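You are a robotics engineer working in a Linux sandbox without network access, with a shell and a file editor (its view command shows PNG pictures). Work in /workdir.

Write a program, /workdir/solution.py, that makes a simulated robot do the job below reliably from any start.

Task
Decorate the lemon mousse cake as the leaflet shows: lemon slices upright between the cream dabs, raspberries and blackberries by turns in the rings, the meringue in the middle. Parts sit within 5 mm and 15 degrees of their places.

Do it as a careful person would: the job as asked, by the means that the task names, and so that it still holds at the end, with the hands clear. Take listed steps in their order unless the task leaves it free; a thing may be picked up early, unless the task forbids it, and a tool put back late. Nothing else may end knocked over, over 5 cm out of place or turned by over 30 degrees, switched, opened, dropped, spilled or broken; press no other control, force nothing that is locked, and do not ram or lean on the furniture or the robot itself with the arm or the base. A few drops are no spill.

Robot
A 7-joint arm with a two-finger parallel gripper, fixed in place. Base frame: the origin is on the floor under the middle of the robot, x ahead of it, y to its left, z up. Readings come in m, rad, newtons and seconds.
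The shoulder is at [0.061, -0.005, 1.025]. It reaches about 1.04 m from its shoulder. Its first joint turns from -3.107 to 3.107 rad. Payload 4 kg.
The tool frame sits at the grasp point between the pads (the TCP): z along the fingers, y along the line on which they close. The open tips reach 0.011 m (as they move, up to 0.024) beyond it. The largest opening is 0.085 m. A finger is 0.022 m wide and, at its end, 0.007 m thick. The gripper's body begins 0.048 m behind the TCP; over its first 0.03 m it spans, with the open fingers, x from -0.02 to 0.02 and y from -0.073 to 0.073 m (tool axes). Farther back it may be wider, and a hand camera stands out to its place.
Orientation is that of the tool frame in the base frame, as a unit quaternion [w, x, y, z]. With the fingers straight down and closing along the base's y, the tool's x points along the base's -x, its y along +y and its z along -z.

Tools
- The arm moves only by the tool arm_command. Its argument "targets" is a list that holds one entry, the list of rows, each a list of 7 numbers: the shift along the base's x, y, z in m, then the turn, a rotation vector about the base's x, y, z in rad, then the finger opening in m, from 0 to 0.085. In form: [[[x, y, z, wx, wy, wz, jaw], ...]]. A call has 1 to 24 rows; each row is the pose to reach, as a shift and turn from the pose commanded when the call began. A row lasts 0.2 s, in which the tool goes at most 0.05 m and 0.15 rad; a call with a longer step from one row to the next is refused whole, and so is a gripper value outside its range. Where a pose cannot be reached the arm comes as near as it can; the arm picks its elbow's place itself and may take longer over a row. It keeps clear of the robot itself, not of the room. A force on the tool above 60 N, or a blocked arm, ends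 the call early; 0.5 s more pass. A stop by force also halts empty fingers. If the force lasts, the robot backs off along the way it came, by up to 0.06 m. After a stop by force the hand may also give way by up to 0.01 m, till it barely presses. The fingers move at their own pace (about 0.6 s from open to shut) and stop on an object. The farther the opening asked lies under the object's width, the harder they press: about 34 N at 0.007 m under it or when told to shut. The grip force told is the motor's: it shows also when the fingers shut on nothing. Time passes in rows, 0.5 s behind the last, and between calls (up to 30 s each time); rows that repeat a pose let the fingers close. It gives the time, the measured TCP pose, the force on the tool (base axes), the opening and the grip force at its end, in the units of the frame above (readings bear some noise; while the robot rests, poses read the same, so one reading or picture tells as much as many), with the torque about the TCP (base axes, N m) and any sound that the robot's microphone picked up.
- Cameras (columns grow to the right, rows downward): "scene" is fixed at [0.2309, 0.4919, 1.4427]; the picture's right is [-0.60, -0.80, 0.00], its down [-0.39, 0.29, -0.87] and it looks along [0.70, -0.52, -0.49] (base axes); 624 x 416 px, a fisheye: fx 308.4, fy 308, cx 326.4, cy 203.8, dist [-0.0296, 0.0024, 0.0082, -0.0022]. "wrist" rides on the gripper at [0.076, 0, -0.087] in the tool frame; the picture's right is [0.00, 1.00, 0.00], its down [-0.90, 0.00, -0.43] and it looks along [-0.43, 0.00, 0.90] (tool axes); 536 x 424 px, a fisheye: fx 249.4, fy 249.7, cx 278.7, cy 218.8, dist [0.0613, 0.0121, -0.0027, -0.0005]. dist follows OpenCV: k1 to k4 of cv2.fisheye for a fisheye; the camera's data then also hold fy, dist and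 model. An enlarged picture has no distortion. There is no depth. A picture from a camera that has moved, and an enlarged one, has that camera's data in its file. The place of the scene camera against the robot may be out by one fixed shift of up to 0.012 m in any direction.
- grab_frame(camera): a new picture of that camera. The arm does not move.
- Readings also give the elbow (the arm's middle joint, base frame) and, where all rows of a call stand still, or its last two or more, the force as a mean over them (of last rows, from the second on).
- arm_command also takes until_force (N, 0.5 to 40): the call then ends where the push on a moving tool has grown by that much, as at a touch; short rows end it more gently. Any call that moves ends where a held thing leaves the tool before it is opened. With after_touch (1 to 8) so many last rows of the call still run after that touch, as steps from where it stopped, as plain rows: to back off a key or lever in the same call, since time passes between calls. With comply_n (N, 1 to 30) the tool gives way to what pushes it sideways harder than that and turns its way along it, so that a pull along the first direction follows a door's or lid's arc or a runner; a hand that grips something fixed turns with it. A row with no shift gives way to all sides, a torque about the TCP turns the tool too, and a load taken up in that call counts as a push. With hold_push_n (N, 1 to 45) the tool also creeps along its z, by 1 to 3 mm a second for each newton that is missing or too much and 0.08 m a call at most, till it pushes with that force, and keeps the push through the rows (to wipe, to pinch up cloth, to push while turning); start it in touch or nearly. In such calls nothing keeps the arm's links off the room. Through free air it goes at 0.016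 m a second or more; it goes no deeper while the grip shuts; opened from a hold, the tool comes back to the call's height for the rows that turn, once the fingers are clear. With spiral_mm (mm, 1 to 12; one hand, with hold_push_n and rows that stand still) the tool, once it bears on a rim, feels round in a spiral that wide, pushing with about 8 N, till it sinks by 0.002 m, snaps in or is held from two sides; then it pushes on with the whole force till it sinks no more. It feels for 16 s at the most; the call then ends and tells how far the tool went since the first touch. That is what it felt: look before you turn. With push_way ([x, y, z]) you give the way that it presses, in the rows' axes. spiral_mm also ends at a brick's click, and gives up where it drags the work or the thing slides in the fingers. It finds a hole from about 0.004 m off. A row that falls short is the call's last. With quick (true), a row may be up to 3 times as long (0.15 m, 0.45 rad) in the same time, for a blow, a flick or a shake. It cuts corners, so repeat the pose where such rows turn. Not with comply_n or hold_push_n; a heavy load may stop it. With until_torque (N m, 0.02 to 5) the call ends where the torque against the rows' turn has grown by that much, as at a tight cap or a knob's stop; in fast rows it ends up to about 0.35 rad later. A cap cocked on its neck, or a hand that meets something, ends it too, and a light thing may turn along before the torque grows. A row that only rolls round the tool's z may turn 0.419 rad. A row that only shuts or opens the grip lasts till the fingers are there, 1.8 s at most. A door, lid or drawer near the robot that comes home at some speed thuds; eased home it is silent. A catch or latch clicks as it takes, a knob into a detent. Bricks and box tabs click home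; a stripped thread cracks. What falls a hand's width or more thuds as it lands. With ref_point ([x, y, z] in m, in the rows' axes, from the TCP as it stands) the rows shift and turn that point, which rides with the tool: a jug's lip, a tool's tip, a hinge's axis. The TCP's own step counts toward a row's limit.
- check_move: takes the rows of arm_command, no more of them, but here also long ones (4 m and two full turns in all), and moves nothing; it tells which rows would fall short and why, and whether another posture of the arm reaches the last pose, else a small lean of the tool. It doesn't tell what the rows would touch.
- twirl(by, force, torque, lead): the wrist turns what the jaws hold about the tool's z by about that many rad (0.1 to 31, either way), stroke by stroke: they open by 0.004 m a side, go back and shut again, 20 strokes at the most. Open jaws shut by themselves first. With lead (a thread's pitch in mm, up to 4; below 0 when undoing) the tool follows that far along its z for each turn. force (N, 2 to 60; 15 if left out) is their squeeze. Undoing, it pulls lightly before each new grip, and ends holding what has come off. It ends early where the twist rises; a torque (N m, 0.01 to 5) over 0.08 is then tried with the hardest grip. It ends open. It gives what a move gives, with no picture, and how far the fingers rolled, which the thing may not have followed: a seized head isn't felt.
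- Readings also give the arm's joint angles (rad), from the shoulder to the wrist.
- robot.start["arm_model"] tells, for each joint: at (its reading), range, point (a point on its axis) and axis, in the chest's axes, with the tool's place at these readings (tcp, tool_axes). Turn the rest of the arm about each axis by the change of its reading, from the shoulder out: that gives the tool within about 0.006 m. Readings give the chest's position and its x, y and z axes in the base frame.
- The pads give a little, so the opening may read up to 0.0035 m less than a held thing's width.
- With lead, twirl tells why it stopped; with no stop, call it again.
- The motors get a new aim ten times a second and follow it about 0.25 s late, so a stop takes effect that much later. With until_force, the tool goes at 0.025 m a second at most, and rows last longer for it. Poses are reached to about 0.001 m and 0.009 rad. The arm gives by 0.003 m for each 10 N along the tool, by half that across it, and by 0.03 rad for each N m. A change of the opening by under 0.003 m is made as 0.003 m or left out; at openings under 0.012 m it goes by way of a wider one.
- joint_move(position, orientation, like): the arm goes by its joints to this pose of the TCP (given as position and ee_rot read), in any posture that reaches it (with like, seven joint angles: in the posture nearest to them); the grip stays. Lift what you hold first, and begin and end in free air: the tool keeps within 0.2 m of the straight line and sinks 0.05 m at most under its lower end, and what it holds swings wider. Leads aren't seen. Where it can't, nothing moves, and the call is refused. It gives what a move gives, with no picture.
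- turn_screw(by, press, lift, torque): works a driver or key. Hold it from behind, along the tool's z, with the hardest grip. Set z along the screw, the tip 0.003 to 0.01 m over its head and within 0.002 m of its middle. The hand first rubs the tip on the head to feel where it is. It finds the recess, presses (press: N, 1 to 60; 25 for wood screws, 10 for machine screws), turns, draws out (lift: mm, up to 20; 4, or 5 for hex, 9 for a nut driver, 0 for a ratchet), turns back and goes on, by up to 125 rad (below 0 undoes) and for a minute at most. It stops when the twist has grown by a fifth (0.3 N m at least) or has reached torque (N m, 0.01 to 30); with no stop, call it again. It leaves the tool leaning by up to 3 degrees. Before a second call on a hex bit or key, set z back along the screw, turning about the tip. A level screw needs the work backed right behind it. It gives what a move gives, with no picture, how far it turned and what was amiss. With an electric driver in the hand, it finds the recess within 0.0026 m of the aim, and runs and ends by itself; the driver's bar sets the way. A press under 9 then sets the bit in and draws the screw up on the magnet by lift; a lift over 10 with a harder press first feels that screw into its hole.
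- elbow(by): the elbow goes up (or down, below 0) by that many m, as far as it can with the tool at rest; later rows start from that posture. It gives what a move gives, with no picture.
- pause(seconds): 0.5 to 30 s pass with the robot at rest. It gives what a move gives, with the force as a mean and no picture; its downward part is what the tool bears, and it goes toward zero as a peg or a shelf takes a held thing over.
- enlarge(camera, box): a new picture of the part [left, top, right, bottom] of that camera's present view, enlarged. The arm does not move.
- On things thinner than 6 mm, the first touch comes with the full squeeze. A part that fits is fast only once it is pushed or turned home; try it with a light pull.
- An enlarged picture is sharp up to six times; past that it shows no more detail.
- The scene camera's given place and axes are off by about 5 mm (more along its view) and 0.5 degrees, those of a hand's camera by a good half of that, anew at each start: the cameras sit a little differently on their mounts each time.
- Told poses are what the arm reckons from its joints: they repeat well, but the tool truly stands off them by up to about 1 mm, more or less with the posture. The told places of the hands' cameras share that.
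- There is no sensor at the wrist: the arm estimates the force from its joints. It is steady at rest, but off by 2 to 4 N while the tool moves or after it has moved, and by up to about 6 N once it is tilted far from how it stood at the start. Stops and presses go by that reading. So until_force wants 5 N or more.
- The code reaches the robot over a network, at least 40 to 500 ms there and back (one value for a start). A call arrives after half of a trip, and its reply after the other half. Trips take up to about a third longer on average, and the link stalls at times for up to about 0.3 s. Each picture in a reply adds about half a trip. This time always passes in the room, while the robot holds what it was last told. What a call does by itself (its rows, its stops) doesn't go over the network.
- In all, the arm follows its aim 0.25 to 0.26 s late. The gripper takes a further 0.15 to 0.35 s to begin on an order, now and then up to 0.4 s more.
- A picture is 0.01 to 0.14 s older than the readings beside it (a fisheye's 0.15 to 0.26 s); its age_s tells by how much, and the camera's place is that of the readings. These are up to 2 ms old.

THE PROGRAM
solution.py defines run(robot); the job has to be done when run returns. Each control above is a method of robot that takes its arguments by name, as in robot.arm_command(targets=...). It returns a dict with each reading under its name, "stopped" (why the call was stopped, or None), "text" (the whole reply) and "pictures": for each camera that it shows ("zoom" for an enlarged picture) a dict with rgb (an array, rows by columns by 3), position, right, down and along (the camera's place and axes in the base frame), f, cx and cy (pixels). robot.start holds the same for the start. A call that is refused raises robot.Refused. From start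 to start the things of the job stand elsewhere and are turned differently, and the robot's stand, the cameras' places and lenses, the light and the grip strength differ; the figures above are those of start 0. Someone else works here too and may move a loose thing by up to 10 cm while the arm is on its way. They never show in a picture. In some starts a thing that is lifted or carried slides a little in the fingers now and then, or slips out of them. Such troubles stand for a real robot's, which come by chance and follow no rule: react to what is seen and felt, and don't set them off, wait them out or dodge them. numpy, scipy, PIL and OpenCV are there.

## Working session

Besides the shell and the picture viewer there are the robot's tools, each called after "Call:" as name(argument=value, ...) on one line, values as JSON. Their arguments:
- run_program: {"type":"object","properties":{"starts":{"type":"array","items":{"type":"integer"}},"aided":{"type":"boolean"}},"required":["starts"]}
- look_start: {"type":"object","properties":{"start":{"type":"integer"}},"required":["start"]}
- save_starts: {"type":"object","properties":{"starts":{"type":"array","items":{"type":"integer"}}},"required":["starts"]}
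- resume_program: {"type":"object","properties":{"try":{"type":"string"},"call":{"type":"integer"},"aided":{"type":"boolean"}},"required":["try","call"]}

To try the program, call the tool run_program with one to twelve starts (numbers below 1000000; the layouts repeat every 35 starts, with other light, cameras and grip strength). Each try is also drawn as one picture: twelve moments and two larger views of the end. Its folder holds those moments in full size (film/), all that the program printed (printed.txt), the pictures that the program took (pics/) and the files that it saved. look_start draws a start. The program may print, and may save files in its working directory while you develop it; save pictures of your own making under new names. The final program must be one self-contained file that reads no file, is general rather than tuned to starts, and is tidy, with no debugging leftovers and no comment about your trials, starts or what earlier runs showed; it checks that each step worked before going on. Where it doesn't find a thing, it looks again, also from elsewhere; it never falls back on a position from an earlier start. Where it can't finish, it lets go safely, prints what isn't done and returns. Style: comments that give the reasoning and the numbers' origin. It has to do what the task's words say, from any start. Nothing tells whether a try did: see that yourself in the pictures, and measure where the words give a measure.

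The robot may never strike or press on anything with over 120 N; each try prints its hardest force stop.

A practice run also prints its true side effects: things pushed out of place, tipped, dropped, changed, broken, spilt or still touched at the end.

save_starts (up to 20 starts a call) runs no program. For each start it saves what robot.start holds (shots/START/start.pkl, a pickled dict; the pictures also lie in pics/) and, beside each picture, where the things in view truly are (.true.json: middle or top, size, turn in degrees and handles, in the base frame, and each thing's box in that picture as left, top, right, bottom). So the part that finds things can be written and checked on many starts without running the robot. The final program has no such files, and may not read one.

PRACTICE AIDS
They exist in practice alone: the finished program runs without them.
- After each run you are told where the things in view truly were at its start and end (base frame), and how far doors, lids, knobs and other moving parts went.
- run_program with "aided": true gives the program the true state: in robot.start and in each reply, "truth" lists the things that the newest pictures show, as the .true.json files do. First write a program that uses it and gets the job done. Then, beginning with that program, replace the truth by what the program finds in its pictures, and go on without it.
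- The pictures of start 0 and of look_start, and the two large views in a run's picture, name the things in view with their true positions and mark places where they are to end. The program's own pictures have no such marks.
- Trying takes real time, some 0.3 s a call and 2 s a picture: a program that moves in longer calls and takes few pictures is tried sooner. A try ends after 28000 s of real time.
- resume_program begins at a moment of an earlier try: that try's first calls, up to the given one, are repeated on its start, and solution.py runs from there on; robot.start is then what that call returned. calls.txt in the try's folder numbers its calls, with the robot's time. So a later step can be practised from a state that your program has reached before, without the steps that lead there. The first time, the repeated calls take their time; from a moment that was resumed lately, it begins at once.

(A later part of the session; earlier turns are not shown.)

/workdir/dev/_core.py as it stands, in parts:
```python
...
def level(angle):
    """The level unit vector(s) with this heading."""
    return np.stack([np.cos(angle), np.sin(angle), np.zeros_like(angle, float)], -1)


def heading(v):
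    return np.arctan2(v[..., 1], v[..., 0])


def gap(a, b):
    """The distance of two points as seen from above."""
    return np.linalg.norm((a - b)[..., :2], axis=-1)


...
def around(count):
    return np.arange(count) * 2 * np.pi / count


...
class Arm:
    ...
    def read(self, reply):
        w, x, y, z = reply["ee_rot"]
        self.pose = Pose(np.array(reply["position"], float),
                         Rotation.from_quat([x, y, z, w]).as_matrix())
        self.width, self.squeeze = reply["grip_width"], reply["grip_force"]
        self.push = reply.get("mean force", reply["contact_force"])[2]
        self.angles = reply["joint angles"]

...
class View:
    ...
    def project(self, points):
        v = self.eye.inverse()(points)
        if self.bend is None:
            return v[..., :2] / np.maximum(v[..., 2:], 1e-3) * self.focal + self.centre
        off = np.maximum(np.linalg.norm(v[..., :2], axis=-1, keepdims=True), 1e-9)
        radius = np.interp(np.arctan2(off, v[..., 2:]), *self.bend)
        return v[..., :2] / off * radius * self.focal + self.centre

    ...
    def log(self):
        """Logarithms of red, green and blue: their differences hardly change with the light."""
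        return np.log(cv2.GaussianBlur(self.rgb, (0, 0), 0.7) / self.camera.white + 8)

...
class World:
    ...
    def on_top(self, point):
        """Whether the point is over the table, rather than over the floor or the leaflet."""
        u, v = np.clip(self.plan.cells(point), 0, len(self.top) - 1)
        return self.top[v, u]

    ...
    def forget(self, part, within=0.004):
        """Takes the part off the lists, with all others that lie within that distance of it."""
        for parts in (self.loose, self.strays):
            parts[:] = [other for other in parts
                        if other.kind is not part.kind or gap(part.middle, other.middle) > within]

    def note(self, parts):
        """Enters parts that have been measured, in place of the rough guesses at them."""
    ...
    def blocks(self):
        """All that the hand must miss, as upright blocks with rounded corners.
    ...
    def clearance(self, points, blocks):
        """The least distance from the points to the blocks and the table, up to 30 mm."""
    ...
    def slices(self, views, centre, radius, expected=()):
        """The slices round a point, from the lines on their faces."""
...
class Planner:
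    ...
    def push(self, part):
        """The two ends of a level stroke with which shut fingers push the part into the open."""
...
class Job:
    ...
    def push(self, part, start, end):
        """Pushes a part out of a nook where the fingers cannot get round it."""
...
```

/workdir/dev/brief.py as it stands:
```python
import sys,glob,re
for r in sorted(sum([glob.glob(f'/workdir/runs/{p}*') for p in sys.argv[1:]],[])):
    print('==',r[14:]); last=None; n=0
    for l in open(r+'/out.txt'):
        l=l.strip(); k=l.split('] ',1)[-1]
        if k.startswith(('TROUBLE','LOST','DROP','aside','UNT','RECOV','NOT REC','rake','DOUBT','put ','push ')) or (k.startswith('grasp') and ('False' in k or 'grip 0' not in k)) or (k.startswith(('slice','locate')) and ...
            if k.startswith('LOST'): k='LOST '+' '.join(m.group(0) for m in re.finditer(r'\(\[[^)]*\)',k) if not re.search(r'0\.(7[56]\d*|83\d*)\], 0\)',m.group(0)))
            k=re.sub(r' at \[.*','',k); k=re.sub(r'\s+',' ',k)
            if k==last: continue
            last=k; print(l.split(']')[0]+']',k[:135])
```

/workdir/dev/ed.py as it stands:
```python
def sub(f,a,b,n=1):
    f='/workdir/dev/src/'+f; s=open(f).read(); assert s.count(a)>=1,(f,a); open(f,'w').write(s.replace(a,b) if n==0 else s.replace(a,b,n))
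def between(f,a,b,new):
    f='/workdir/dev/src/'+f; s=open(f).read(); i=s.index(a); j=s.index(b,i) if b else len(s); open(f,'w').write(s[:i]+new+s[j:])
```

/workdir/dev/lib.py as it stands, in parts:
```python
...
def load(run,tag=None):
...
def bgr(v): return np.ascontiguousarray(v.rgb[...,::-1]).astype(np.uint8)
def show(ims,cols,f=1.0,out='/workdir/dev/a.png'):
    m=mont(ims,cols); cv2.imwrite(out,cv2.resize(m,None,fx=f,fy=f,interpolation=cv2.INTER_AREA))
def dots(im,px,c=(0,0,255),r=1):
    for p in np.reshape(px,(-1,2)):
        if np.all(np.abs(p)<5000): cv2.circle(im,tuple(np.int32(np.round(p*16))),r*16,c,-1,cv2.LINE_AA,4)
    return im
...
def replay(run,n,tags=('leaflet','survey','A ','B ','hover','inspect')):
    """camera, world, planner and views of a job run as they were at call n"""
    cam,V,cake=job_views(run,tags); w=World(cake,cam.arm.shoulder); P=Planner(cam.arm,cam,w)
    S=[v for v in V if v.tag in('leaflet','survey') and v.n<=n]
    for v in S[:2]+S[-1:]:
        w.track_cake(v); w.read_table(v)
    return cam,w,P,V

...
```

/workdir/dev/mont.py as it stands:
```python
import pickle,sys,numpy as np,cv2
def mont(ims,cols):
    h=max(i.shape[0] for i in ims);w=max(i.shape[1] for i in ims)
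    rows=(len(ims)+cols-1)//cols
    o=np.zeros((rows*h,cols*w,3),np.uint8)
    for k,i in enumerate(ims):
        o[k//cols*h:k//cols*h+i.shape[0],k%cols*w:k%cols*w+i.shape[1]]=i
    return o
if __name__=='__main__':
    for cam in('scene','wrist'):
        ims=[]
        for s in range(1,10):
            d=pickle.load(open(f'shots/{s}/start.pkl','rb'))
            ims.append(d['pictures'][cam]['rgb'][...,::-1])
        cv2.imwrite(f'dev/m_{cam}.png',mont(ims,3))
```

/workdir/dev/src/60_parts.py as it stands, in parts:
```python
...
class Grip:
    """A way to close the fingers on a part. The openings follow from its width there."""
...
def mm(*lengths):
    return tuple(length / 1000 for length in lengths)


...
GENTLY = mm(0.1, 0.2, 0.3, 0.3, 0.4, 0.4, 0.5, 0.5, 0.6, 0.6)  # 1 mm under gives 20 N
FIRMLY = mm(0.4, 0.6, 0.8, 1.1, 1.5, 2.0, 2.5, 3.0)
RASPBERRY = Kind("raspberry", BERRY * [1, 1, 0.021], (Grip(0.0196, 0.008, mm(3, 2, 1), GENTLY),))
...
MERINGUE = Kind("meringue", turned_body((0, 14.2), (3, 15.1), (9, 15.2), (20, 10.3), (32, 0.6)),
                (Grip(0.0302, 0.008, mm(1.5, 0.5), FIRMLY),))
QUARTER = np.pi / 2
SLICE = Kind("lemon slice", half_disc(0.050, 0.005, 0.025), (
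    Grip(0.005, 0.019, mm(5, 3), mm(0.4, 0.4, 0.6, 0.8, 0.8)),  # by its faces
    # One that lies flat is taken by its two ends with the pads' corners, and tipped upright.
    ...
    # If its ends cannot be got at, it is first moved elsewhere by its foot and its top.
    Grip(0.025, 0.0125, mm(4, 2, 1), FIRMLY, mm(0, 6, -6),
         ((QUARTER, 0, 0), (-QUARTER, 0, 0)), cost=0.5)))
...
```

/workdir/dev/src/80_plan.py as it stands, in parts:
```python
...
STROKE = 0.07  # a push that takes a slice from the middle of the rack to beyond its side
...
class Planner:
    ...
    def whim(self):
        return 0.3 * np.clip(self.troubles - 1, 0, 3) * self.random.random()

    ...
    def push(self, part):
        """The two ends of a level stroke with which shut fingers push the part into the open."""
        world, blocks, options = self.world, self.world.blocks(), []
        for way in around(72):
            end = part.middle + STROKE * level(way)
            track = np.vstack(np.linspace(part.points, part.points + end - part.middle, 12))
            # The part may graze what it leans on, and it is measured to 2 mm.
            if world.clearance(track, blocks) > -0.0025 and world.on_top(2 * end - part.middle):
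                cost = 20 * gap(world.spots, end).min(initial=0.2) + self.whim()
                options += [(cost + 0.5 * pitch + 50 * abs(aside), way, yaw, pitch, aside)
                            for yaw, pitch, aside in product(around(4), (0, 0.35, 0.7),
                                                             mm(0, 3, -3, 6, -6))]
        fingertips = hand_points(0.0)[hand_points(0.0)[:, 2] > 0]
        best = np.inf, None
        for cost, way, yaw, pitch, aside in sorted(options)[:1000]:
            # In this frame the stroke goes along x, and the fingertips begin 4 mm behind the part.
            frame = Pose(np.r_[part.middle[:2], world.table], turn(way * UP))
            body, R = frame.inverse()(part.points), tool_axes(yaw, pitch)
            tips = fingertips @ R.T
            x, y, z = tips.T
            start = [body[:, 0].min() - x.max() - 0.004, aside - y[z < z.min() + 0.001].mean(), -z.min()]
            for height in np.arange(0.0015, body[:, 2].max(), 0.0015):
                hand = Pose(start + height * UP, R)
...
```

```bash
cd /workdir/dev && python brief.py 026 | grep -v "put \|TROUBLE dropped" | cut -c1-130
```

```text
== 026_start28
[29 50] DROP 8
[38 58] LOST ([0.48, 0.436, 0.828], 105)
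[45 69] slice [0.4735 0.4458 0.8317] tilt 105 False err [0.5 0. 0.4] t105
[50 82] slice [0.4733 0.4457 0.8309] tilt 106 False err [ 0.5 0. -0.5] t105
[50 82] grasp False grip 2 cost 5.1252 anew 0.0757 held [ 0. -12.5 22.0965] lean 19.4169
[63 104] aside [0.7191 0.0164 0.7434] tilt 90.0
[83 137] slice [0.7187 0.0162 0.7421] tilt 90 False err [ 0.5 -0.3 0.1] t90
[83 137] grasp False grip 1 cost 3.7926 anew 0.0209 held [-9.35 -0. 19.5972] lean 59.7737
[93 155] aside [ 0.6769 -0.0254 0.7519] tilt 0.0
[144 235] RECOVERED
[160 262] DROP 7
[169 270] LOST ([0.423, 0.494, 0.742], 90)
[188 300] RECOVERED in rack
[190 304] DROP 6
[199 313] LOST ([0.423, 0.494, 0.742], 90)
[210 333] slice [0.4322 0.4864 0.7424] tilt 90 False err [-1.2 -0.7 0.3] t90
[210 333] grasp True grip 1 cost 1.3151 anew 0.1227 held [ 6. 0. 19.6642] lean 0.0
[259 402] RECOVERED
[280 435] DROP 10
[289 443] LOST ([0.423, 0.494, 0.742], 90) ([0.377, 0.48, 0.746], 97)
[308 474] RECOVERED in rack
[310 479] DROP 10
[319 487] LOST ([0.423, 0.494, 0.742], 90) ([0.379, 0.477, 0.742], 90) ([0.35, 0.43, 0.742], 90)
[330 507] slice [0.3768 0.4895 0.7422] tilt 90 False err [-0.3 0.2 0.1] t90
[330 507] slice [0.4338 0.4869 0.7422] tilt 91 False err [ 0.5 -0.1 0.1] t90
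[330 507] slice [0.3442 0.4184 0.742 ] tilt 89 False err [-0.4 -0.3 0.2] t90
[330 507] TROUBLE the lemon slice cannot be got at
[336 521] slice [0.3443 0.4181 0.7421] tilt 90 False err [-0.4 -0.6 0.1] t90
[336 521] slice [0.3768 0.4894 0.742 ] tilt 90 False err [-0.1 0. 0. ] t90
[336 521] grasp False grip 2 cost 5.059 anew 0.1942 held [ -0. -12.5 23.0965] lean 5.6793
[358 557] TROUBLE the lemon slice is no longer in the fingers
[367 566] LOST ([0.423, 0.494, 0.742], 90) ([0.379, 0.477, 0.742], 90) ([0.349, 0.429, 0.742], 90)
[378 586] slice [0.3768 0.4896 0.7427] tilt 90 False err [-0.2 0.3 0.6] t90
[378 586] slice [0.3442 0.4178 0.7424] tilt 90 False err [-0.2 0.5 0.3] t90
[378 586] grasp False grip 2 cost 4.967 anew 0.1902 held [ 0. 12.5 23.0965] lean 0.5952
[405 625] TROUBLE the lemon slice is no longer in the fingers
[414 633] LOST ([0.423, 0.494, 0.742], 90) ([0.379, 0.477, 0.742], 90) ([0.348, 0.429, 0.742], 90)
[426 657] slice [0.3767 0.4893 0.742 ] tilt 90 False err [-0.3 -0.1 -0. ] t90
[426 657] slice [0.4339 0.4869 0.742 ] tilt 89 False err [ 0.5 -0.1 0.2] t90
[426 657] slice [0.3438 0.4169 0.742 ] tilt 90 False err [ 0.2 -0.4 0. ] t90
[426 657] TROUBLE the lemon slice cannot be got at
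[432 670] slice [0.377 0.4896 0.7429] tilt 91 False err [-0. 0.3 0.8] t90
[432 670] slice [0.3443 0.4174 0.7424] tilt 90 False err [0.6 0.1 0.4] t90
[432 670] grasp False grip 2 cost 5.1999 anew 0.2247 held [ 0. 12.5 23.0965] lean 5.5575
[432 670] push 1.5417 [280. 90. 0.] 0.0 0.0015 88.6983
[443 698] slice [0.3564 0.3606 0.7421] tilt 90 False err [-0.1 -1.2 0.1] t90
[443 698] grasp False grip 2 cost 4.6474 anew 0.0698 held [ 0. 12.5 22.0965] lean 0.3458
[456 720] aside [0.1728 0.6474 0.7434] tilt 90.0
[476 753] slice [0.1737 0.6475 0.7421] tilt 90 False err [ 1.2 -0.5 0.1] t90
[476 753] grasp False grip 2 cost 5.3812 anew 0.0699 held [-0. 12.5 22.0965] lean 0.4413
[485 766] aside [0.0877 0.6469 0.7434] tilt 90.0
[506 798] slice [0.0876 0.6467 0.742 ] tilt 90 False err [0.1 0.6 0. ] t90
[506 798] grasp False grip 1 cost 4.8124 anew 0.0698 held [-9.35 -0. 19.5972] lean 59.8444
[516 817] aside [0.0463 0.605 0.7521] tilt 0.0
[572 904] RECOVERED
[588 927] DROP 5
[597 936] LOST ([0.423, 0.494, 0.742], 90) ([0.379, 0.477, 0.742], 90) ([0.28, 0.588, 0.755], 63)
[608 954] slice [0.2728 0.5968 0.7503] tilt 65 False err [0.8 0.8 0.7] t63
[608 954] push 2.4489 [225. 270. 40.107] 0.0 0.0105 73.548
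[619 984] slice [0.2332 0.5581 0.7471] tilt 92 False err [-0.1 0.2 -0.3] t92
[619 984] grasp False grip 1 cost 4.0628 anew 0.0758 held [ 9.2284 -0. 22.9988] lean 45.4219
[644 1017] aside [0.1723 0.6475 0.7538] tilt 0.0
[694 1089] RECOVERED
[700 1100] slice [0.3766 0.4891 0.7422] tilt 88 False err [-0.5 -0.2 0.6] t90
[700 1100] slice [0.4343 0.4868 0.7422] tilt 90 False err [ 1. -0.1 0.2] t90
[700 1100] push 1.1609 [235. 270. 0.] 0.0 0.0015 96.7231
[711 1132] slice [0.3618 0.4501 0.7426] tilt 91 False err [ 0.5 -0.1 0.4] t90
[711 1132] grasp False grip 2 cost 4.5412 anew 0.0327 held [-0. 12.5 22.0965] lean 1.4863
[711 1132] push 0.3617 [220. 270. 0.] 0.0 0.0015 90.0288
[721 1158] slice [0.3246 0.4136 0.7427] tilt 92 False err [0.1 0.5 0.3] t90
[721 1158] grasp False grip 2 cost 4.6529 anew 0.0327 held [ 0. 12.5 22.0965] lean 1.6652
[735 1180] aside [0.1722 0.6475 0.7434] tilt 90.0
[737 1184] DROP 5
[746 1192] LOST ([0.423, 0.494, 0.742], 90) ([0.272, 0.474, 0.742], 90)
[757 1212] slice [0.2821 0.4816 0.7429] tilt 92 False err [-2.3 7.3 0.4] t90
[757 1212] grasp False grip 1 cost 4.3768 anew 0.0326 held [ 5.6284 0. 22.9988] lean 44.2781
[800 1265] TROUBLE the fingers found nothing
[809 1273] LOST ([0.423, 0.494, 0.742], 90) ([0.273, 0.475, 0.742], 90)
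[818 1290] DOUBT lemon slice 6 err [ 0.2 -0.1 -0.1] t0
[828 1310] slice [0.2828 0.4824 0.7426] tilt 91 False err [-0.3 -0. 0.5] t90
[828 1310] grasp False grip 2 cost 5.4721 anew 0.0327 held [ 0. 12.5 22.0965] lean 1.5776
[837 1326] aside [0.1722 0.6473 0.7434] tilt 90.0
[857 1357] slice [0.1722 0.6476 0.7419] tilt 89 False err [-0.3 0.6 0.1] t90
[857 1357] grasp False grip 1 cost 4.7912 anew 0.0327 held [-9.35 -0. 19.5972] lean 59.1794
[876 1385] aside [0.1304 0.6053 0.7521] tilt 0.0
[925 1464] RECOVERED
[931 1474] TROUBLE the lemon slice is not where it seemed
[968 1549] slice [0.4334 0.4874 0.7428] tilt 92 False err [-0.1 0.2 0.4] t90
[968 1549] TROUBLE the lemon slice cannot be got at
[974 1563] TROUBLE the lemon slice is not where it seemed
== 026_start29
[4 24] UNTANGLE [-0.01 0.38 0.042 1.288 -0.019 1.47 0.024]
[32 71] DROP 7
[41 80] LOST 
[79 137] RECOVERED
[95 163] DROP 3
[104 172] LOST ([0.316, 0.466, 0.756], 116)
[115 190] slice [0.3264 0.4598 0.7616] tilt 117 False err [ 1. -0.1 -0. ] t116
[115 190] grasp False grip 1 cost 5.3788 anew 0.0191 held [-0.4973 0. 19.1119] lean 20.8548
[135 224] aside [0.3446 0.6187 0.7449] tilt 90.0
[156 260] slice [0.3442 0.6185 0.7434] tilt 90 False err [1.1 0.3 1.5] t90
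[156 260] grasp False grip 1 cost 3.8166 anew 0.019 held [-9.35 0. 19.5972] lean 59.7425
[170 284] aside [0.3023 0.6189 0.7533] tilt 0.0
[219 361] RECOVERED
[233 386] TROUBLE a move ended early: stopped in row 4: the held thing left the tool; the commanded pose is now the measured one
[242 394] LOST 
[263 430] DROP 4
[272 439] LOST ([0.342, 0.46, 0.756], 116)
[283 458] slice [0.3328 0.4654 0.7621] tilt 117 False err [ 0.3 -0.2 0.4] t116
[291 472] RECOVERED in rack
[293 476] DROP 9
[302 485] LOST ([0.342, 0.46, 0.756], 116)
[341 543] RECOVERED
[357 571] DROP 7
[366 580] LOST ([0.342, 0.46, 0.756], 116) ([0.242, 0.46, 0.75], 112)
[385 611] RECOVERED in rack
[387 615] DROP 5
[396 624] LOST ([0.342, 0.46, 0.756], 116) ([0.31, 0.457, 0.758], 90) ([0.242, 0.46, 0.75], 112)
[407 645] slice [0.303 0.4669 0.7578] tilt 89 False err [-6.1 -2.6 0.1] t90
[407 645] slice [0.3326 0.4654 0.7614] tilt 117 False err [ 0.1 -0.5 -0.3] t116
[407 645] slice [0.2409 0.4709 0.7556] tilt 98 False err [7.7 2.3 3.9] t112
[407 645] slice [0.3031 0.4671 0.7587] tilt 92 False err [5.1 6.7 0.4] t90
[407 645] TROUBLE the lemon slice cannot be got at
[414 664] slice [0.3032 0.4673 0.7581] tilt 90 False err [1.2 0.6 0.1] t90
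[414 664] slice [0.3327 0.4655 0.7611] tilt 117 False err [ 0.3 -0.2 -0.5] t116
[414 664] slice [0.2402 0.4712 0.7555] tilt 97 False err [7.1 2.5 4. ] t112
[414 664] grasp False grip 1 cost 4.3923 anew 0.1554 held [ 5.567 0. 22.9142] lean 29.9827
[416 671] TROUBLE the lemon slice has been moved
[423 688] slice [0.3031 0.4672 0.7583] tilt 90 False err [1. 0.5 0.4] t90
[423 688] slice [0.3325 0.4654 0.7614] tilt 117 False err [ 0.1 -0.3 -0.2] t116
[423 688] slice [0.2402 0.4711 0.7555] tilt 113 False err [ 0.6 -0.2 0.6] t112
[423 688] grasp False grip 1 cost 3.7711 anew 0.071 held [-9.2654 0. 19.5358] lean 47.8338
[423 688] push 3.5136 [235. 270. 20.0535] 0.003 0.0135 64.7585
[434 725] slice [0.2792 0.4267 0.7484] tilt 89 False err [1. 0.4 0.6] t90
[434 725] slice [0.3326 0.4655 0.7613] tilt 111 False err [-5.5 -5.5 0.8] t116
[434 725] slice [0.2404 0.4711 0.7552] tilt 112 False err [ 0.7 -0.2 0.6] t112
[434 725] grasp False grip 2 cost 4.827 anew 0.0675 held [ 6. -12.5 22.0965] lean 0.933
[448 747] aside [0.3442 0.5766 0.7455] tilt 90.0
[468 779] slice [0.3438 0.5767 0.7434] tilt 90 False err [ 0.6 -0.5 1.4] t90
[468 779] grasp False grip 1 cost 4.0402 anew 0.0675 held [-9.3061 0. 19.5687] lean 54.0955
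[477 798] aside [0.3029 0.6184 0.755 ] tilt 0.0
[526 875] RECOVERED
[532 887] TROUBLE the lemon slice is not where it seemed
[538 898] slice [0.3325 0.4653 0.7613] tilt 116 False err [ 0.1 -0.4 -0.2] t116
[538 898] slice [0.2402 0.471 0.7554] tilt 113 False err [ 0.6 -0.3 0.6] t112
[538 898] grasp False grip 1 cost 5.4895 anew 0.0351 held [-0.4891 0. 19.0602] lean 14.4243
[548 920] aside [0.3444 0.6183 0.7464] tilt 90.0
[550 924] DROP 7
[559 933] LOST ([0.345, 0.563, 0.742], 90) ([0.242, 0.459, 0.75], 113)
[570 952] slice [0.3357 0.5713 0.7436] tilt 91 False err [0.9 1.1 1.4] t90
[570 952] grasp False grip 1 cost 4.3716 anew 0.14 held [-9.2654 0. 19.5358] lean 48.6732
[584 977] aside [0.4286 0.5342 0.7563] tilt 0.0
[633 1052] RECOVERED
[639 1065] TROUBLE the lemon slice is not where it seemed
[663 1111] slice [0.24 0.4707 0.7551] tilt 112 False err [0.5 0.4 0.5] t113
[663 1111] grasp False grip 1 cost 6.4449 anew 0.1447 held [ 6.433 -0. 18.9142] lean 20.1828
[677 1131] aside [0.3861 0.5767 0.746 ] tilt 90.0
[679 1136] DROP 10
[688 1145] LOST ([0.353, 0.557, 0.742], 90)
[701 1176] slice [0.3445 0.5652 0.7433] tilt 90 False err [ 0.4 -0.6 1.4] t90
[701 1176] grasp False grip 1 cost 4.479 anew 0.1047 held [-9.2654 0. 19.5358] lean 47.9789
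[711 1199] aside [0.2184 0.6185 0.7565] tilt 0.0
[741 1249] TROUBLE a move ended early: stopped in row 3: the held thing left the tool; the commanded pose is now the measured one
[750 1258] LOST 
[788 1311] TROUBLE the fingers found nothing
[797 1319] LOST 
[809 1341] push 0.4277 [135. 270. 0.] 0.0 0.0015 494.7726
[819 1366] slice [0.2118 0.6252 0.7434] tilt 90 False err [1.3 0.4 2.4] t90
[819 1366] grasp False grip 1 cost 5.037 anew 0.0243 held [-9.3061 0. 19.5687] lean 54.3492
[834 1392] aside [0.1343 0.5767 0.7553] tilt 0.0
[844 1409] TROUBLE the lemon slice is no longer in the fingers
[853 1418] LOST ([0.186, 0.604, 0.741], 90)
[864 1440] slice [0.1976 0.6096 0.7433] tilt 90 False err [0.2 0.6 2.3] t90
[864 1440] grasp False grip 1 cost 6.2984 anew 0.0244 held [-9.3061 0. 19.5687] lean 54.2584
[879 1467] aside [0.1346 0.5764 0.755 ] tilt 0.0
[927 1538] TROUBLE the fingers found nothing
[936 1547] LOST 
[975 1602] TROUBLE the fingers found nothing
[984 1611] LOST ([0.136, 0.575, 0.753], 3)
[997 1638] push 0.471 [130. 270. 0.] 0.0 0.0015 500.0238
[1007 1662] slice [0.1289 0.5837 0.7435] tilt 90 False err [1.1 0. 2.4] t90
[1007 1662] grasp False grip 1 cost 7.3686 anew 0.0242 held [ 5.6284 0. 22.9988] lean 42.2386
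[1047 1716] aside [0.0925 0.6602 0.7532] tilt 0.0
[1096 1787] TROUBLE the fingers found nothing
[1105 1796] LOST ([0.095, 0.66, 0.753], 2)
[1136 1842] TROUBLE a move ended early: stopped in row 5: the held thing left the tool; the commanded pose is now the measured one
[1145 1851] LOST 
[1204 1936] RECOVERED
== 026_start30
[29 51] DROP 5
[38 60] LOST ([0.493, 0.43, 0.75], 129)
[49 78] slice [0.5004 0.4242 0.7593] tilt 129 False err [-0.3 0. 1.4] t129
[57 93] RECOVERED in rack
[59 98] DROP 5
[68 106] LOST ([0.493, 0.43, 0.75], 129) ([0.467, 0.444, 0.748], 70)
[79 125] slice [0.5002 0.4243 0.7592] tilt 129 False err [-0.5 0.3 1.3] t129
[79 125] slice [0.4758 0.4379 0.745 ] tilt 69 False err [-0.5 1.1 1.4] t70
[79 125] grasp False grip 1 cost 3.5249 anew 0.0974 held [-6.433 0. 22.9142] lean 10.2957
[117 177] aside [0.2811 0.6351 0.7457] tilt 0.0
[167 259] RECOVERED
[183 284] DROP 5
[192 293] LOST ([0.493, 0.43, 0.75], 129)
[204 316] push 3.2481 [220. 270. 0.] -0.003 0.018 132.182
[214 347] push 5.0749 [215. 180. 0.] 0.0 0.03 20.9102
[224 383] slice [0.3457 0.4816 0.747 ] tilt 14 False err [-0.6 0.6 1.1] t14
[252 424] RECOVERED
[268 451] DROP 3
[277 460] LOST ([0.493, 0.43, 0.75], 129) ([0.398, 0.495, 0.76], 19)
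[288 481] slice [0.3945 0.499 0.7475] tilt 19 False err [-0.9 0.8 -0.7] t19
[316 523] RECOVERED
[332 551] DROP 6
[341 560] LOST ([0.493, 0.43, 0.75], 129) ([0.418, 0.5, 0.756], 60)
[352 579] slice [0.4243 0.4928 0.7496] tilt 59 False err [-0.6 1. -0. ] t60
[352 579] push 3.6563 [220. 270. 40.107] 0.003 0.0105 57.0066
[363 612] slice [0.3815 0.455 0.7493] tilt 62 False err [-0.6 0.5 0.1] t63
[363 612] TROUBLE the lemon slice cannot be got at
[369 626] slice [0.3814 0.4547 0.7496] tilt 63 False err [-0.7 0.3 0.4] t63
[369 626] TROUBLE the lemon slice cannot be got at
[375 640] slice [0.3812 0.4552 0.7498] tilt 62 False err [-0.9 0.7 0.7] t63
[375 640] TROUBLE the lemon slice cannot be got at
[382 658] slice [0.3815 0.4551 0.7483] tilt 61 False err [-0.5 0.5 -0.7] t63
[382 658] TROUBLE the lemon slice cannot be got at
[388 673] slice [0.3811 0.4547 0.7494] tilt 63 False err [-1. 0.3 0.2] t63
[388 673] slice [0.5004 0.4239 0.759 ] tilt 128 False err [-0.3 -0. 1.2] t129
[388 673] TROUBLE the lemon slice cannot be got at
[394 687] slice [0.3811 0.4551 0.7504] tilt 62 False err [-1. 0.6 1.2] t63
[394 687] slice [0.5002 0.424 0.7589] tilt 128 False err [-0.5 0.1 1.2] t129
[394 687] TROUBLE the lemon slice cannot be got at
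[401 708] slice [0.3809 0.4549 0.7498] tilt 62 False err [-1.1 0.4 0.6] t63
[401 708] TROUBLE the lemon slice cannot be got at
[408 728] slice [0.381 0.4548 0.7496] tilt 62 False err [-1. 0.3 0.4] t63
[408 728] TROUBLE the lemon slice cannot be got at
[408 728] NOT RECOVERED
== 026_start31
[29 52] DROP 9
[38 61] LOST ([0.577, 0.378, 0.824], 71)
[45 71] slice [0.5709 0.3889 0.8204] tilt 73 False err [-0.8 0.2 0.2] t71
[49 78] slice [0.5711 0.389 0.8204] tilt 71 False err [-0.7 0.5 0.6] t71
[49 78] grasp False grip 1 cost 3.1501 anew 0.0756 held [ 9.3966 0. 23.121 ] lean 46.6129
[77 118] aside [0.4827 0.497 0.7484] tilt 0.0
[125 187] RECOVERED
[141 216] DROP 8
[150 224] LOST 
[169 256] RECOVERED in rack
[171 260] DROP 9
[180 269] LOST ([0.507, 0.47, 0.742], 90)
[199 301] RECOVERED in rack
[201 305] DROP 9
[210 314] LOST ([0.507, 0.471, 0.742], 90) ([0.504, 0.437, 0.755], 18)
[221 332] slice [0.5058 0.484 0.7436] tilt 89 False err [0.2 0.6 1.8] t90
[221 332] slice [0.5012 0.4404 0.7445] tilt 18 False err [-0.2 0.5 1.4] t18
[221 332] grasp False grip 1 cost 5.7636 anew 0.2319 held [ 0.5 0. 19.1642] lean 1.1349
[239 361] aside [0.4405 0.5386 0.7449] tilt 90.0
[260 396] slice [0.44 0.54 0.7435] tilt 90 False err [0.2 0.3 1.6] t90
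[260 396] grasp False grip 1 cost 3.8335 anew 0.0861 held [-9.35 0. 19.5972] lean 59.9212
[262 406] TROUBLE the lemon slice has been moved
[268 417] slice [0.4398 0.5399 0.7437] tilt 90 False err [-0. 0.2 1.6] t90
[268 417] grasp False grip 1 cost 3.9781 anew 0.0861 held [-9.3061 -0. 19.5687] lean 54.0576
[287 448] aside [0.3987 0.5807 0.7551] tilt 0.0
[307 481] slice [0.3996 0.58 0.7436] tilt 90 False err [-0.5 0.8 1.5] t90
[307 481] grasp False grip 1 cost 7.2878 anew 0.0861 held [ 0.5 0. 19.1642] lean 0.5183
[326 512] aside [0.3152 0.623 0.7449] tilt 90.0
[346 543] slice [0.3152 0.6233 0.7436] tilt 90 False err [-0.1 0. 1.5] t90
[346 543] grasp False grip 1 cost 8.2931 anew 0.0862 held [ 0.5 0. 19.1642] lean 0.5393
[361 567] aside [0.1888 0.6649 0.7449] tilt 90.0
[382 605] slice [0.1888 0.6656 0.7435] tilt 90 False err [0.3 0.6 1.6] t90
[382 605] grasp False grip 1 cost 6.7999 anew 0.0861 held [-9.35 0. 19.5972] lean 59.6693
[392 625] aside [0.1469 0.6229 0.7537] tilt 0.0
[440 704] RECOVERED
[456 733] DROP 9
[465 742] LOST ([0.506, 0.435, 0.752], 26) ([0.456, 0.411, 0.742], 90)
[476 760] slice [0.4509 0.4227 0.7434] tilt 90 False err [-0.3 0.2 1.4] t90
[476 760] slice [0.5019 0.4383 0.742 ] tilt 26 False err [ 0.2 -0.1 1.2] t26
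[476 760] push 0.7996 [ 60. 270. 0.] 0.0 0.0015 79.2456
[487 785] slice [0.5014 0.439 0.742 ] tilt 25 False err [-0.3 0.7 1.3] t26
[487 785] slice [0.4809 0.4683 0.7437] tilt 90 False err [-0.6 0.3 1.6] t90
[487 785] grasp False grip 1 cost 5.2992 anew 0.0653 held [ 0.5 0. 19.1642] lean 0.8129
[505 815] aside [0.4408 0.5386 0.7449] tilt 90.0
[526 850] slice [0.4408 0.5388 0.7436] tilt 90 False err [-0. 0.1 1.6] t90
[526 850] grasp False grip 1 cost 3.9597 anew 0.0653 held [-9.3061 0. 19.5687] lean 54.0352
[540 876] aside [0.3987 0.5805 0.7555] tilt 0.0
[589 956] RECOVERED
[605 983] DROP 7
[614 992] LOST ([0.506, 0.435, 0.752], 26) ([0.425, 0.478, 0.748], 86)
[625 1011] slice [0.4184 0.4889 0.7474] tilt 85 False err [-0.6 -0. 0.4] t86
[625 1011] grasp False grip 2 cost 4.4634 anew 0.0755 held [ 0. -12.5 22.0965] lean 10.5803
[639 1034] aside [0.3147 0.6226 0.7449] tilt 90.0
[659 1066] slice [0.3146 0.6233 0.7437] tilt 90 False err [-0.6 -0. 1.7] t90
[659 1066] grasp False grip 1 cost 6.2866 anew 0.0754 held [ 0.5 0. 19.1642] lean 0.7061
[668 1084] aside [0.1893 0.6647 0.7449] tilt 90.0
[689 1121] slice [0.1895 0.6656 0.7437] tilt 90 False err [0. 0.6 1.7] t90
[689 1121] grasp False grip 1 cost 4.8087 anew 0.0755 held [-9.35 0. 19.5972] lean 59.9019
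[698 1139] aside [0.1467 0.623 0.7534] tilt 0.0
[748 1220] RECOVERED
[754 1231] TROUBLE the lemon slice is not where it seemed
[797 1322] slice [0.5016 0.4387 0.742 ] tilt 26 False err [-0.1 0.4 1.2] t26
[797 1322] grasp False grip 1 cost 3.21 anew 0.1694 held [-5.7966 0. 23.121 ] lean 1.6644
[833 1372] TROUBLE the lemon slice is no longer in the fingers
[842 1381] LOST ([0.506, 0.436, 0.752], 27)
[854 1403] TROUBLE the lemon slice is not where it seemed
```

```bash
cd /workdir/dev && cat > t_push.py <<'E'
from lib import *
import time,_core
ims=[]
cases=[('026_start28',968,(.423,.494)),('026_start30',363,(.375,.463)),('026_start30',388,(.493,.43)),('026_start31',797,(.506,.435)),('026_start29',407,(.31,.457)),('026_start28',330,(.379,.477)),('025_start21',323,(.338,.458))]
for run,n,xy in cases:
    cam,w,P,V=replay(run,n,('leaflet','survey','side'))
    S=[v for v in V if v.tag.startswith('side') and v.n<=n][-2:]
    t=min((t for t in S[-1].truth if t['name']=='lemon slice'),key=lambda t:np.hypot(*(np.array(t['centre'][:2])-xy)))
    c=np.array(t['centre']); F=w.slices(S,c,.045); w.note(F); part=min(F,key=lambda p:gap(p.middle,c))
    w.forget(part,.004); _core._OUT.clear(); t0=time.time(); s=P.push(part)
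    print(run,n,'r %.3f'%gap(part.middle,w.cake.p),'tilt',round(np.degrees(part.tilt)),'clear %.1f'%(1e3*w.clearance(part.points,w.blocks())),'%.1fs'%(time.time()-t0),_core._OUT[-1:])
    for v in S[:1]:
        im=bgr(v); dots(im,v.project(part.points),(0,0,255))
        if s: dots(im,v.project(np.linspace(*(q(np.array([0,0,.024])) for q in s),15)),(255,0,0),2)
        ims.append(cv2.resize(im,(330,330)))
show(ims,4)
E
./py t_push.py
```

```text
026_start28 968 r 0.131 tilt 91 clear -3.7 0.1s []
026_start30 363 r 0.230 tilt 62 clear -2.9 0.0s []
026_start30 388 r 0.122 tilt 128 clear 0.0 2.0s ['[0 0] push 3.1295 [215.      90.      20.0535] 0.0 0.012 85.1572']
026_start31 797 r 0.120 tilt 26 clear -0.0 13.7s []
026_start29 407 r 0.239 tilt 89 clear -0.9 6.7s ['[0 0] push 3.2089 [240.     270.      20.0535] 0.003 0.0135 59.216']
026_start28 330 r 0.151 tilt 91 clear -0.7 0.0s []
025_start21 323 r 0.251 tilt 63 clear -1.9 1.2s ['[0 0] push 4.1921 [45.  0.  0.] -0.003 0.018 31.8666']
```

View /workdir/dev/a.png

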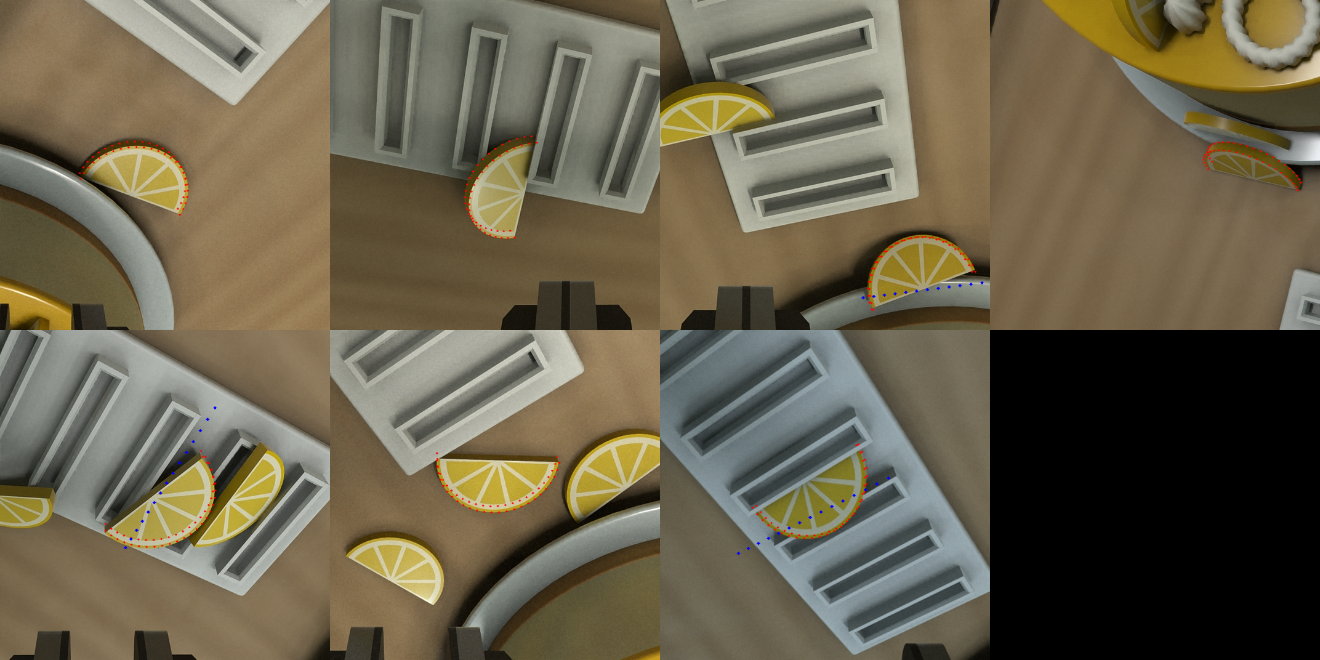

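```bash
cd /workdir/dev && sed -n '/^\[8[89][0-9] /,/^\[927 /p' ../runs/026_start29/out.txt | cut -c1-150 | grep -v "face\|survey\|---" | head -24;  sed -n '/^\[75[0-9] /,/^\[788 /p' ../runs/026_start29/out.txt | cut -c1-150 | grep -v "face\|survey\|---" | tail -12
```

```text
[892 1488] pushes [-0.5  0.2  0.5  0.4 -0.   0.1  0.7  0.7  1.1  0.5] err [-0.4  1.6 -0.3] t1
[896 1496] choose 0.0 [0.1346 0.5764 0.752 ]
[900 1505] slice [0.1357 0.576  0.7407] tilt 1 True err [0.7 1.  1.2] t0
[900 1505] grasp True grip 0 cost 0.0447 anew 0.0243 held [ 0.      0.     38.4109] lean 0.0
[902 1509] hover 32 0.7138 err [0.7 1.  1.2] t0
[902 1509] refit err [0.7 1.  1.2] t0
[907 1516] close 0.0046 0.0044 [0.0, 0.0, 0.0, 0.0]
[912 1521] close 0.0046 0.0052 [0.1, 0.1, 0.1, 0.0]
[917 1527] close 0.0044 0.0048 [0.0, 0.0, 0.0, 0.2]
[922 1532] close 0.0042 0.0036 [0.0, 0.1, 0.1, 0.1]
[927 1538] close 0.0042 0.0048 [0.1, 0.0, 0.0, 0.1]
[757 1270] slice [0.5441 0.262  0.8187] tilt 0 True err [ 1.1 -0.   1.2] t0
[757 1270] slice [0.4787 0.2495 0.8187] tilt 1 True err [0.7 0.5 1.2] t0
[757 1270] choose 0.6016 [0.2217 0.6105 0.756 ]
[761 1277] slice [0.2212 0.6185 0.7407] tilt 0 True err [1.2 0.5 0.2] t0
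[761 1277] grasp True grip 0 cost 0.0363 anew 0.0244 held [ 0.      0.     38.4109] lean 0.0
[763 1281] hover 32 0.7422 err [1.2 0.5 0.2] t0
[763 1281] refit err [1.2 0.5 0.2] t0
[768 1288] close 0.0046 0.0036 [0.1, 0.0, 0.0, 0.1]
[773 1294] close 0.0046 0.0036 [0.0, 0.0, 0.0, 0.0]
[778 1299] close 0.0044 0.0052 [0.1, 0.1, 0.0, 0.0]
[783 1305] close 0.0042 0.0048 [0.1, 0.0, 0.1, 0.1]
[788 1311] close 0.0042 0.0036 [0.1, 0.1, 0.0, 0.1]
```

```bash
cd /workdir/dev && grep -h "close 0.004\|closed" ../runs/026_start29/out.txt | cut -c1-90 | awk '/close 0.004/{print; p=1; next} p{print; p=0}' | tail -42; ./py - <<'E'
import pickle,numpy as np
L=pickle.load(open('/workdir/runs/026_start29/log.pkl','rb'))
for e in L[900:912]:
    r=e['reply']; print(e['n'],e['call'],np.round(r.get('position',0),4),r.get('grip_width'),r.get('grip_force'),[(t['centre'],t['tilt']) for t in r.get('truth') or [] if t['name']=='lemon slice' and t['centre'][0]<.2])
E
```

```text
[354 565] close 0.0046 0.0048 [5.2, 5.3, 5.1, 4.7]
[354 565] closed err [0.8 0.2 0.4] t1
[384 610] close 0.0046 0.0048 [5.9, 6.0, 5.5, 5.6]
[384 610] closed err [-0.1 -0.2 -0.2] t1
[505 845] close 0.0046 0.0023 [33.6, 33.1, 33.2, 32.7]
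[505 845] closed err [ 0.8 -0.3  0.3] t0
[612 1022] close 0.0046 0.0048 [4.8, 5.4, 5.3, 5.1]
[612 1022] closed err [ 0.3 -0.2  0.3] t0
[740 1248] close 0.0046 0.0029 [33.8, 33.5, 33.7, 33.6]
[740 1248] closed err [0.9 0.7 0.2] t0
[768 1288] close 0.0046 0.0036 [0.1, 0.0, 0.0, 0.1]
[773 1294] close 0.0046 0.0036 [0.0, 0.0, 0.0, 0.0]
[778 1299] close 0.0044 0.0052 [0.1, 0.1, 0.0, 0.0]
[783 1305] close 0.0042 0.0048 [0.1, 0.0, 0.1, 0.1]
[788 1311] close 0.0042 0.0036 [0.1, 0.1, 0.0, 0.1]
[833 1390] closed err [ 1.3 -0.1  2.5] t90
[907 1516] close 0.0046 0.0044 [0.0, 0.0, 0.0, 0.0]
[912 1521] close 0.0046 0.0052 [0.1, 0.1, 0.1, 0.0]
[917 1527] close 0.0044 0.0048 [0.0, 0.0, 0.0, 0.2]
[922 1532] close 0.0042 0.0036 [0.0, 0.1, 0.1, 0.1]
[927 1538] close 0.0042 0.0048 [0.1, 0.0, 0.0, 0.1]
[955 1579] close 0.0046 0.004 [0.0, 0.0, 0.1, 0.0]
[960 1585] close 0.0046 0.004 [0.0, 0.1, 0.0, 0.0]
[965 1591] close 0.0044 0.004 [0.1, 0.1, 0.0, 0.0]
[970 1596] close 0.0042 0.004 [0.0, 0.0, 0.0, 0.0]
[975 1602] close 0.0042 0.0044 [0.1, 0.0, 0.0, 0.1]
[1046 1714] closed err [ 0.9 -0.4  1.5] t90
[1076 1764] close 0.0046 0.0048 [0.1, 0.0, 0.0, 0.1]
[1081 1770] close 0.0046 0.0036 [0.1, 0.1, 0.0, 0.0]
[1086 1776] close 0.0044 0.0052 [0.0, 0.1, 0.0, 0.0]
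[1091 1781] close 0.0042 0.0048 [0.0, 0.1, 0.1, 0.1]
[1096 1787] close 0.0042 0.0036 [0.0, 0.1, 0.1, 0.1]
[1124 1828] close 0.0046 0.0052 [0.0, 0.0, 0.1, 0.2]
[1129 1834] close 0.0046 0.0048 [0.0, 0.1, 0.0, 0.0]
[1134 1839] close 0.0044 0.0029 [5.4, 4.8, 5.8, 4.8]
[1134 1839] closed err [0.9 0.7 0.2] t0
[1163 1883] close 0.0046 0.0048 [0.0, 0.1, 0.0, 0.0]
[1168 1888] close 0.0046 0.004 [0.1, 0.1, 0.0, 0.0]
[1173 1894] close 0.0044 0.0036 [0.2, 0.1, 0.1, 0.0]
[1178 1899] close 0.0042 0.0036 [0.0, 0.0, 0.0, 0.1]
[1183 1905] close 0.0042 0.0029 [5.6, 5.9, 5.5, 5.3]
[1183 1905] closed err [0.9 1.2 0.3] t0
900 enlarge 0 None None [([0.135, 0.575, 0.752], 0)]
901 arm_command [0.1356 0.576  0.8192] 0.0164 0.1 [([0.135, 0.575, 0.752], 0)]
902 enlarge 0 None None [([0.135, 0.575, 0.752], 0)]
903 arm_command [0.1356 0.5762 0.7796] 0.0164 0.0 [([0.135, 0.575, 0.752], 0)]
904 arm_command [0.1356 0.5762 0.7795] 0.0044 0.0 [([0.135, 0.575, 0.752], 0)]
905 pause [0.1356 0.5761 0.7795] 0.0044 0.0 [([0.135, 0.575, 0.752], 0)]
906 pause [0.1356 0.5761 0.7795] 0.0044 0.0 [([0.135, 0.575, 0.752], 0)]
907 pause [0.1356 0.5761 0.7795] 0.0044 0.0 [([0.135, 0.575, 0.752], 0)]
908 arm_command [0.1356 0.5761 0.7795] 0.0156 0.1 [([0.135, 0.575, 0.752], 0)]
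909 arm_command [0.1356 0.5762 0.7795] 0.0052 0.1 [([0.135, 0.575, 0.752], 0)]
910 pause [0.1356 0.5761 0.7795] 0.0052 0.1 [([0.135, 0.575, 0.752], 0)]
911 pause [0.1356 0.5761 0.7795] 0.0052 0.1 [([0.135, 0.575, 0.752], 0)]
```

```bash
cd /workdir/dev && cat > /tmp/t.py <<'E'
import glob,re
for r in sorted(glob.glob('/workdir/runs/01[5-9]*')+glob.glob('/workdir/runs/02*')):
    try: L=open(r+'/out.txt').read().split('\n')
    except: continue
    s='';n=0
    for l in L:
        m=re.search(r'\] close (0.00\d+) \S+ \[(.*)\]',l)
        if m:
            n+=1; f=sum(map(float,m.group(2).split(',')))/4
            if f>.5: s+=' '+'.'*(n-1)+'%.0f'%f; n=0
        elif 'found nothing' in l and n: s+=' '+'.'*n+'X'; n=0
        elif 'left the tool' in l: s+='S'
        elif 'DROP' in l: s+='d'
        elif '] push ' in l: s+=' P'
    if '.' in s or 'S' in s: print(r[14:],s)
E
./py /tmp/t.py
```

```text
015_start1  2 2 2 2S 3 2 2
016_start17  26 5 5 4S 4 4 5
016_start2 S 2 3 3 3 3 3
016_start4  1 2 2 2 2S 2 2S 2 2
016_start9  .1 2 2 2 2 2
017_start11 d 2d 2d 5d 2d .24d 3ddd
017_start5 d 1d 2d 2d 2d .1d 2ddd
017_start6 d .17d 3d 1d 2d .1d 17ddd
018_start10  4 34 .34 6 34 3
018_start12  3 3 19 19 2 .1
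018_start13  3 6S 31 5 6 5 4
018_start14  .33 .33 6 33 33 5
018_start25  7 .35 35 35S 35 35
018_start8  3 4 4 3 .30 4
020_start4  3d 3d 3d .2 2S 3
020_start5  2dS 3d 1d 2 1
021_start1  .2d 3d 3d 3 3 3 3S
021_start10  .34d 6d 6d 5 6 6
021_start12  3d 2 3d 3d 3 .19
021_start5  2d 3d 3d 1 3 2 2 .2 2
022_start10  .34d 6 6d 34d
022_start16  25d .....X 2 4d 5 4d 5 4 4 4 4 5 4
022_start4  3d 3S 3S
023_start10  .34d 34d 34d 6
023_start14  6d 33 6d 5 6S 6d 6
023_start17  35d 6 6d 5 6S 7d 6
024_start13  5S 4d 6d 3 5S 5d 5 5d
024_start2  3d 4 3S 3d 4 4d 4 4d
025_start21  26 4 4 4S 4 4
025_start22  27 4 4 4 5S 5 4S
025_start26  .2 3 3 3 3 3
026_start28  2d 3 4d 3d .2d 3d P .2 3d P 22 P Pd 1
026_start29  6d 6 5d 33 6S 5d 6d 6 5d 6d P 33d 5d 34S .....X P .....X .....X P .....X ..5S ....6
```

```bash
cd /workdir/dev && cat > /tmp/e.py <<'E'
from ed import *
sub('60_parts.py','mm(0.4, 0.4, 0.6, 0.8, 0.8)),','FIRMLY),')
sub('60_parts.py','FIRMLY = mm(0.4, 0.6,','FIRMLY = mm(0.4, 0.4, 0.6,')
sub('60_parts.py','Grip(0.025, 0.0125, mm(4, 2, 1),','Grip(0.025, 0.0125, mm(4, 3, 2),')
between('80_plan.py','''        for way in around(72):''','''                options += [(cost + 0.5 * pitch''','''        ways = around(24) + heading(part.pose.R[:, 0])
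        for way in np.r_[ways, around(2) + heading(world.rack.R[:, 1])] if world.rack else ways:
            end = part.middle + STROKE * level(way)
            track = np.vstack(np.linspace(part.points, part.points + end - part.middle, 12))
            # It may slide along what it touches. One that is shut in a pocket is 5.5 mm deep.
            graze = -world.clearance(track, blocks)
            if graze < 0.0042 and world.on_top(2 * end - part.middle):
                cost = 300 * graze + 20 * gap(world.spots, end).min(initial=0.2) + self.whim()
''')
sub('80_plan.py','in sorted(options)[:1000]:','in sorted(options):')
E
./py /tmp/e.py; ./py t_push.py
```

```text
026_start28 968 r 0.131 tilt 91 clear -3.7 0.2s ['[0 0] push 2.7401 [206.2027 270.       0.    ] 0.0 0.0015 80.567']
026_start30 363 r 0.230 tilt 62 clear -2.9 1.9s ['[0 0] push 3.729 [174.425 270.      0.   ] -0.003 0.018 76.1084']
026_start30 388 r 0.122 tilt 128 clear 0.0 1.1s ['[0 0] push 3.6287 [207.6247  90.      20.0535] -0.003 0.012 70.8346']
026_start31 797 r 0.120 tilt 26 clear -0.0 7.0s ['[0 0] push 3.868 [ 50.8597 270.       0.    ] 0.003 0.015 54.2264']
026_start29 407 r 0.239 tilt 89 clear -0.9 3.5s ['[0 0] push 3.3477 [-122.2997  270.       20.0535] 0.0 0.0135 57.9061']
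026_start28 330 r 0.151 tilt 91 clear -0.7 0.0s []
025_start21 323 r 0.251 tilt 63 clear -1.9 1.4s ['[0 0] push 4.6649 [48.8385 90.     40.107 ] 0.0 0.0105 50.6129']
```

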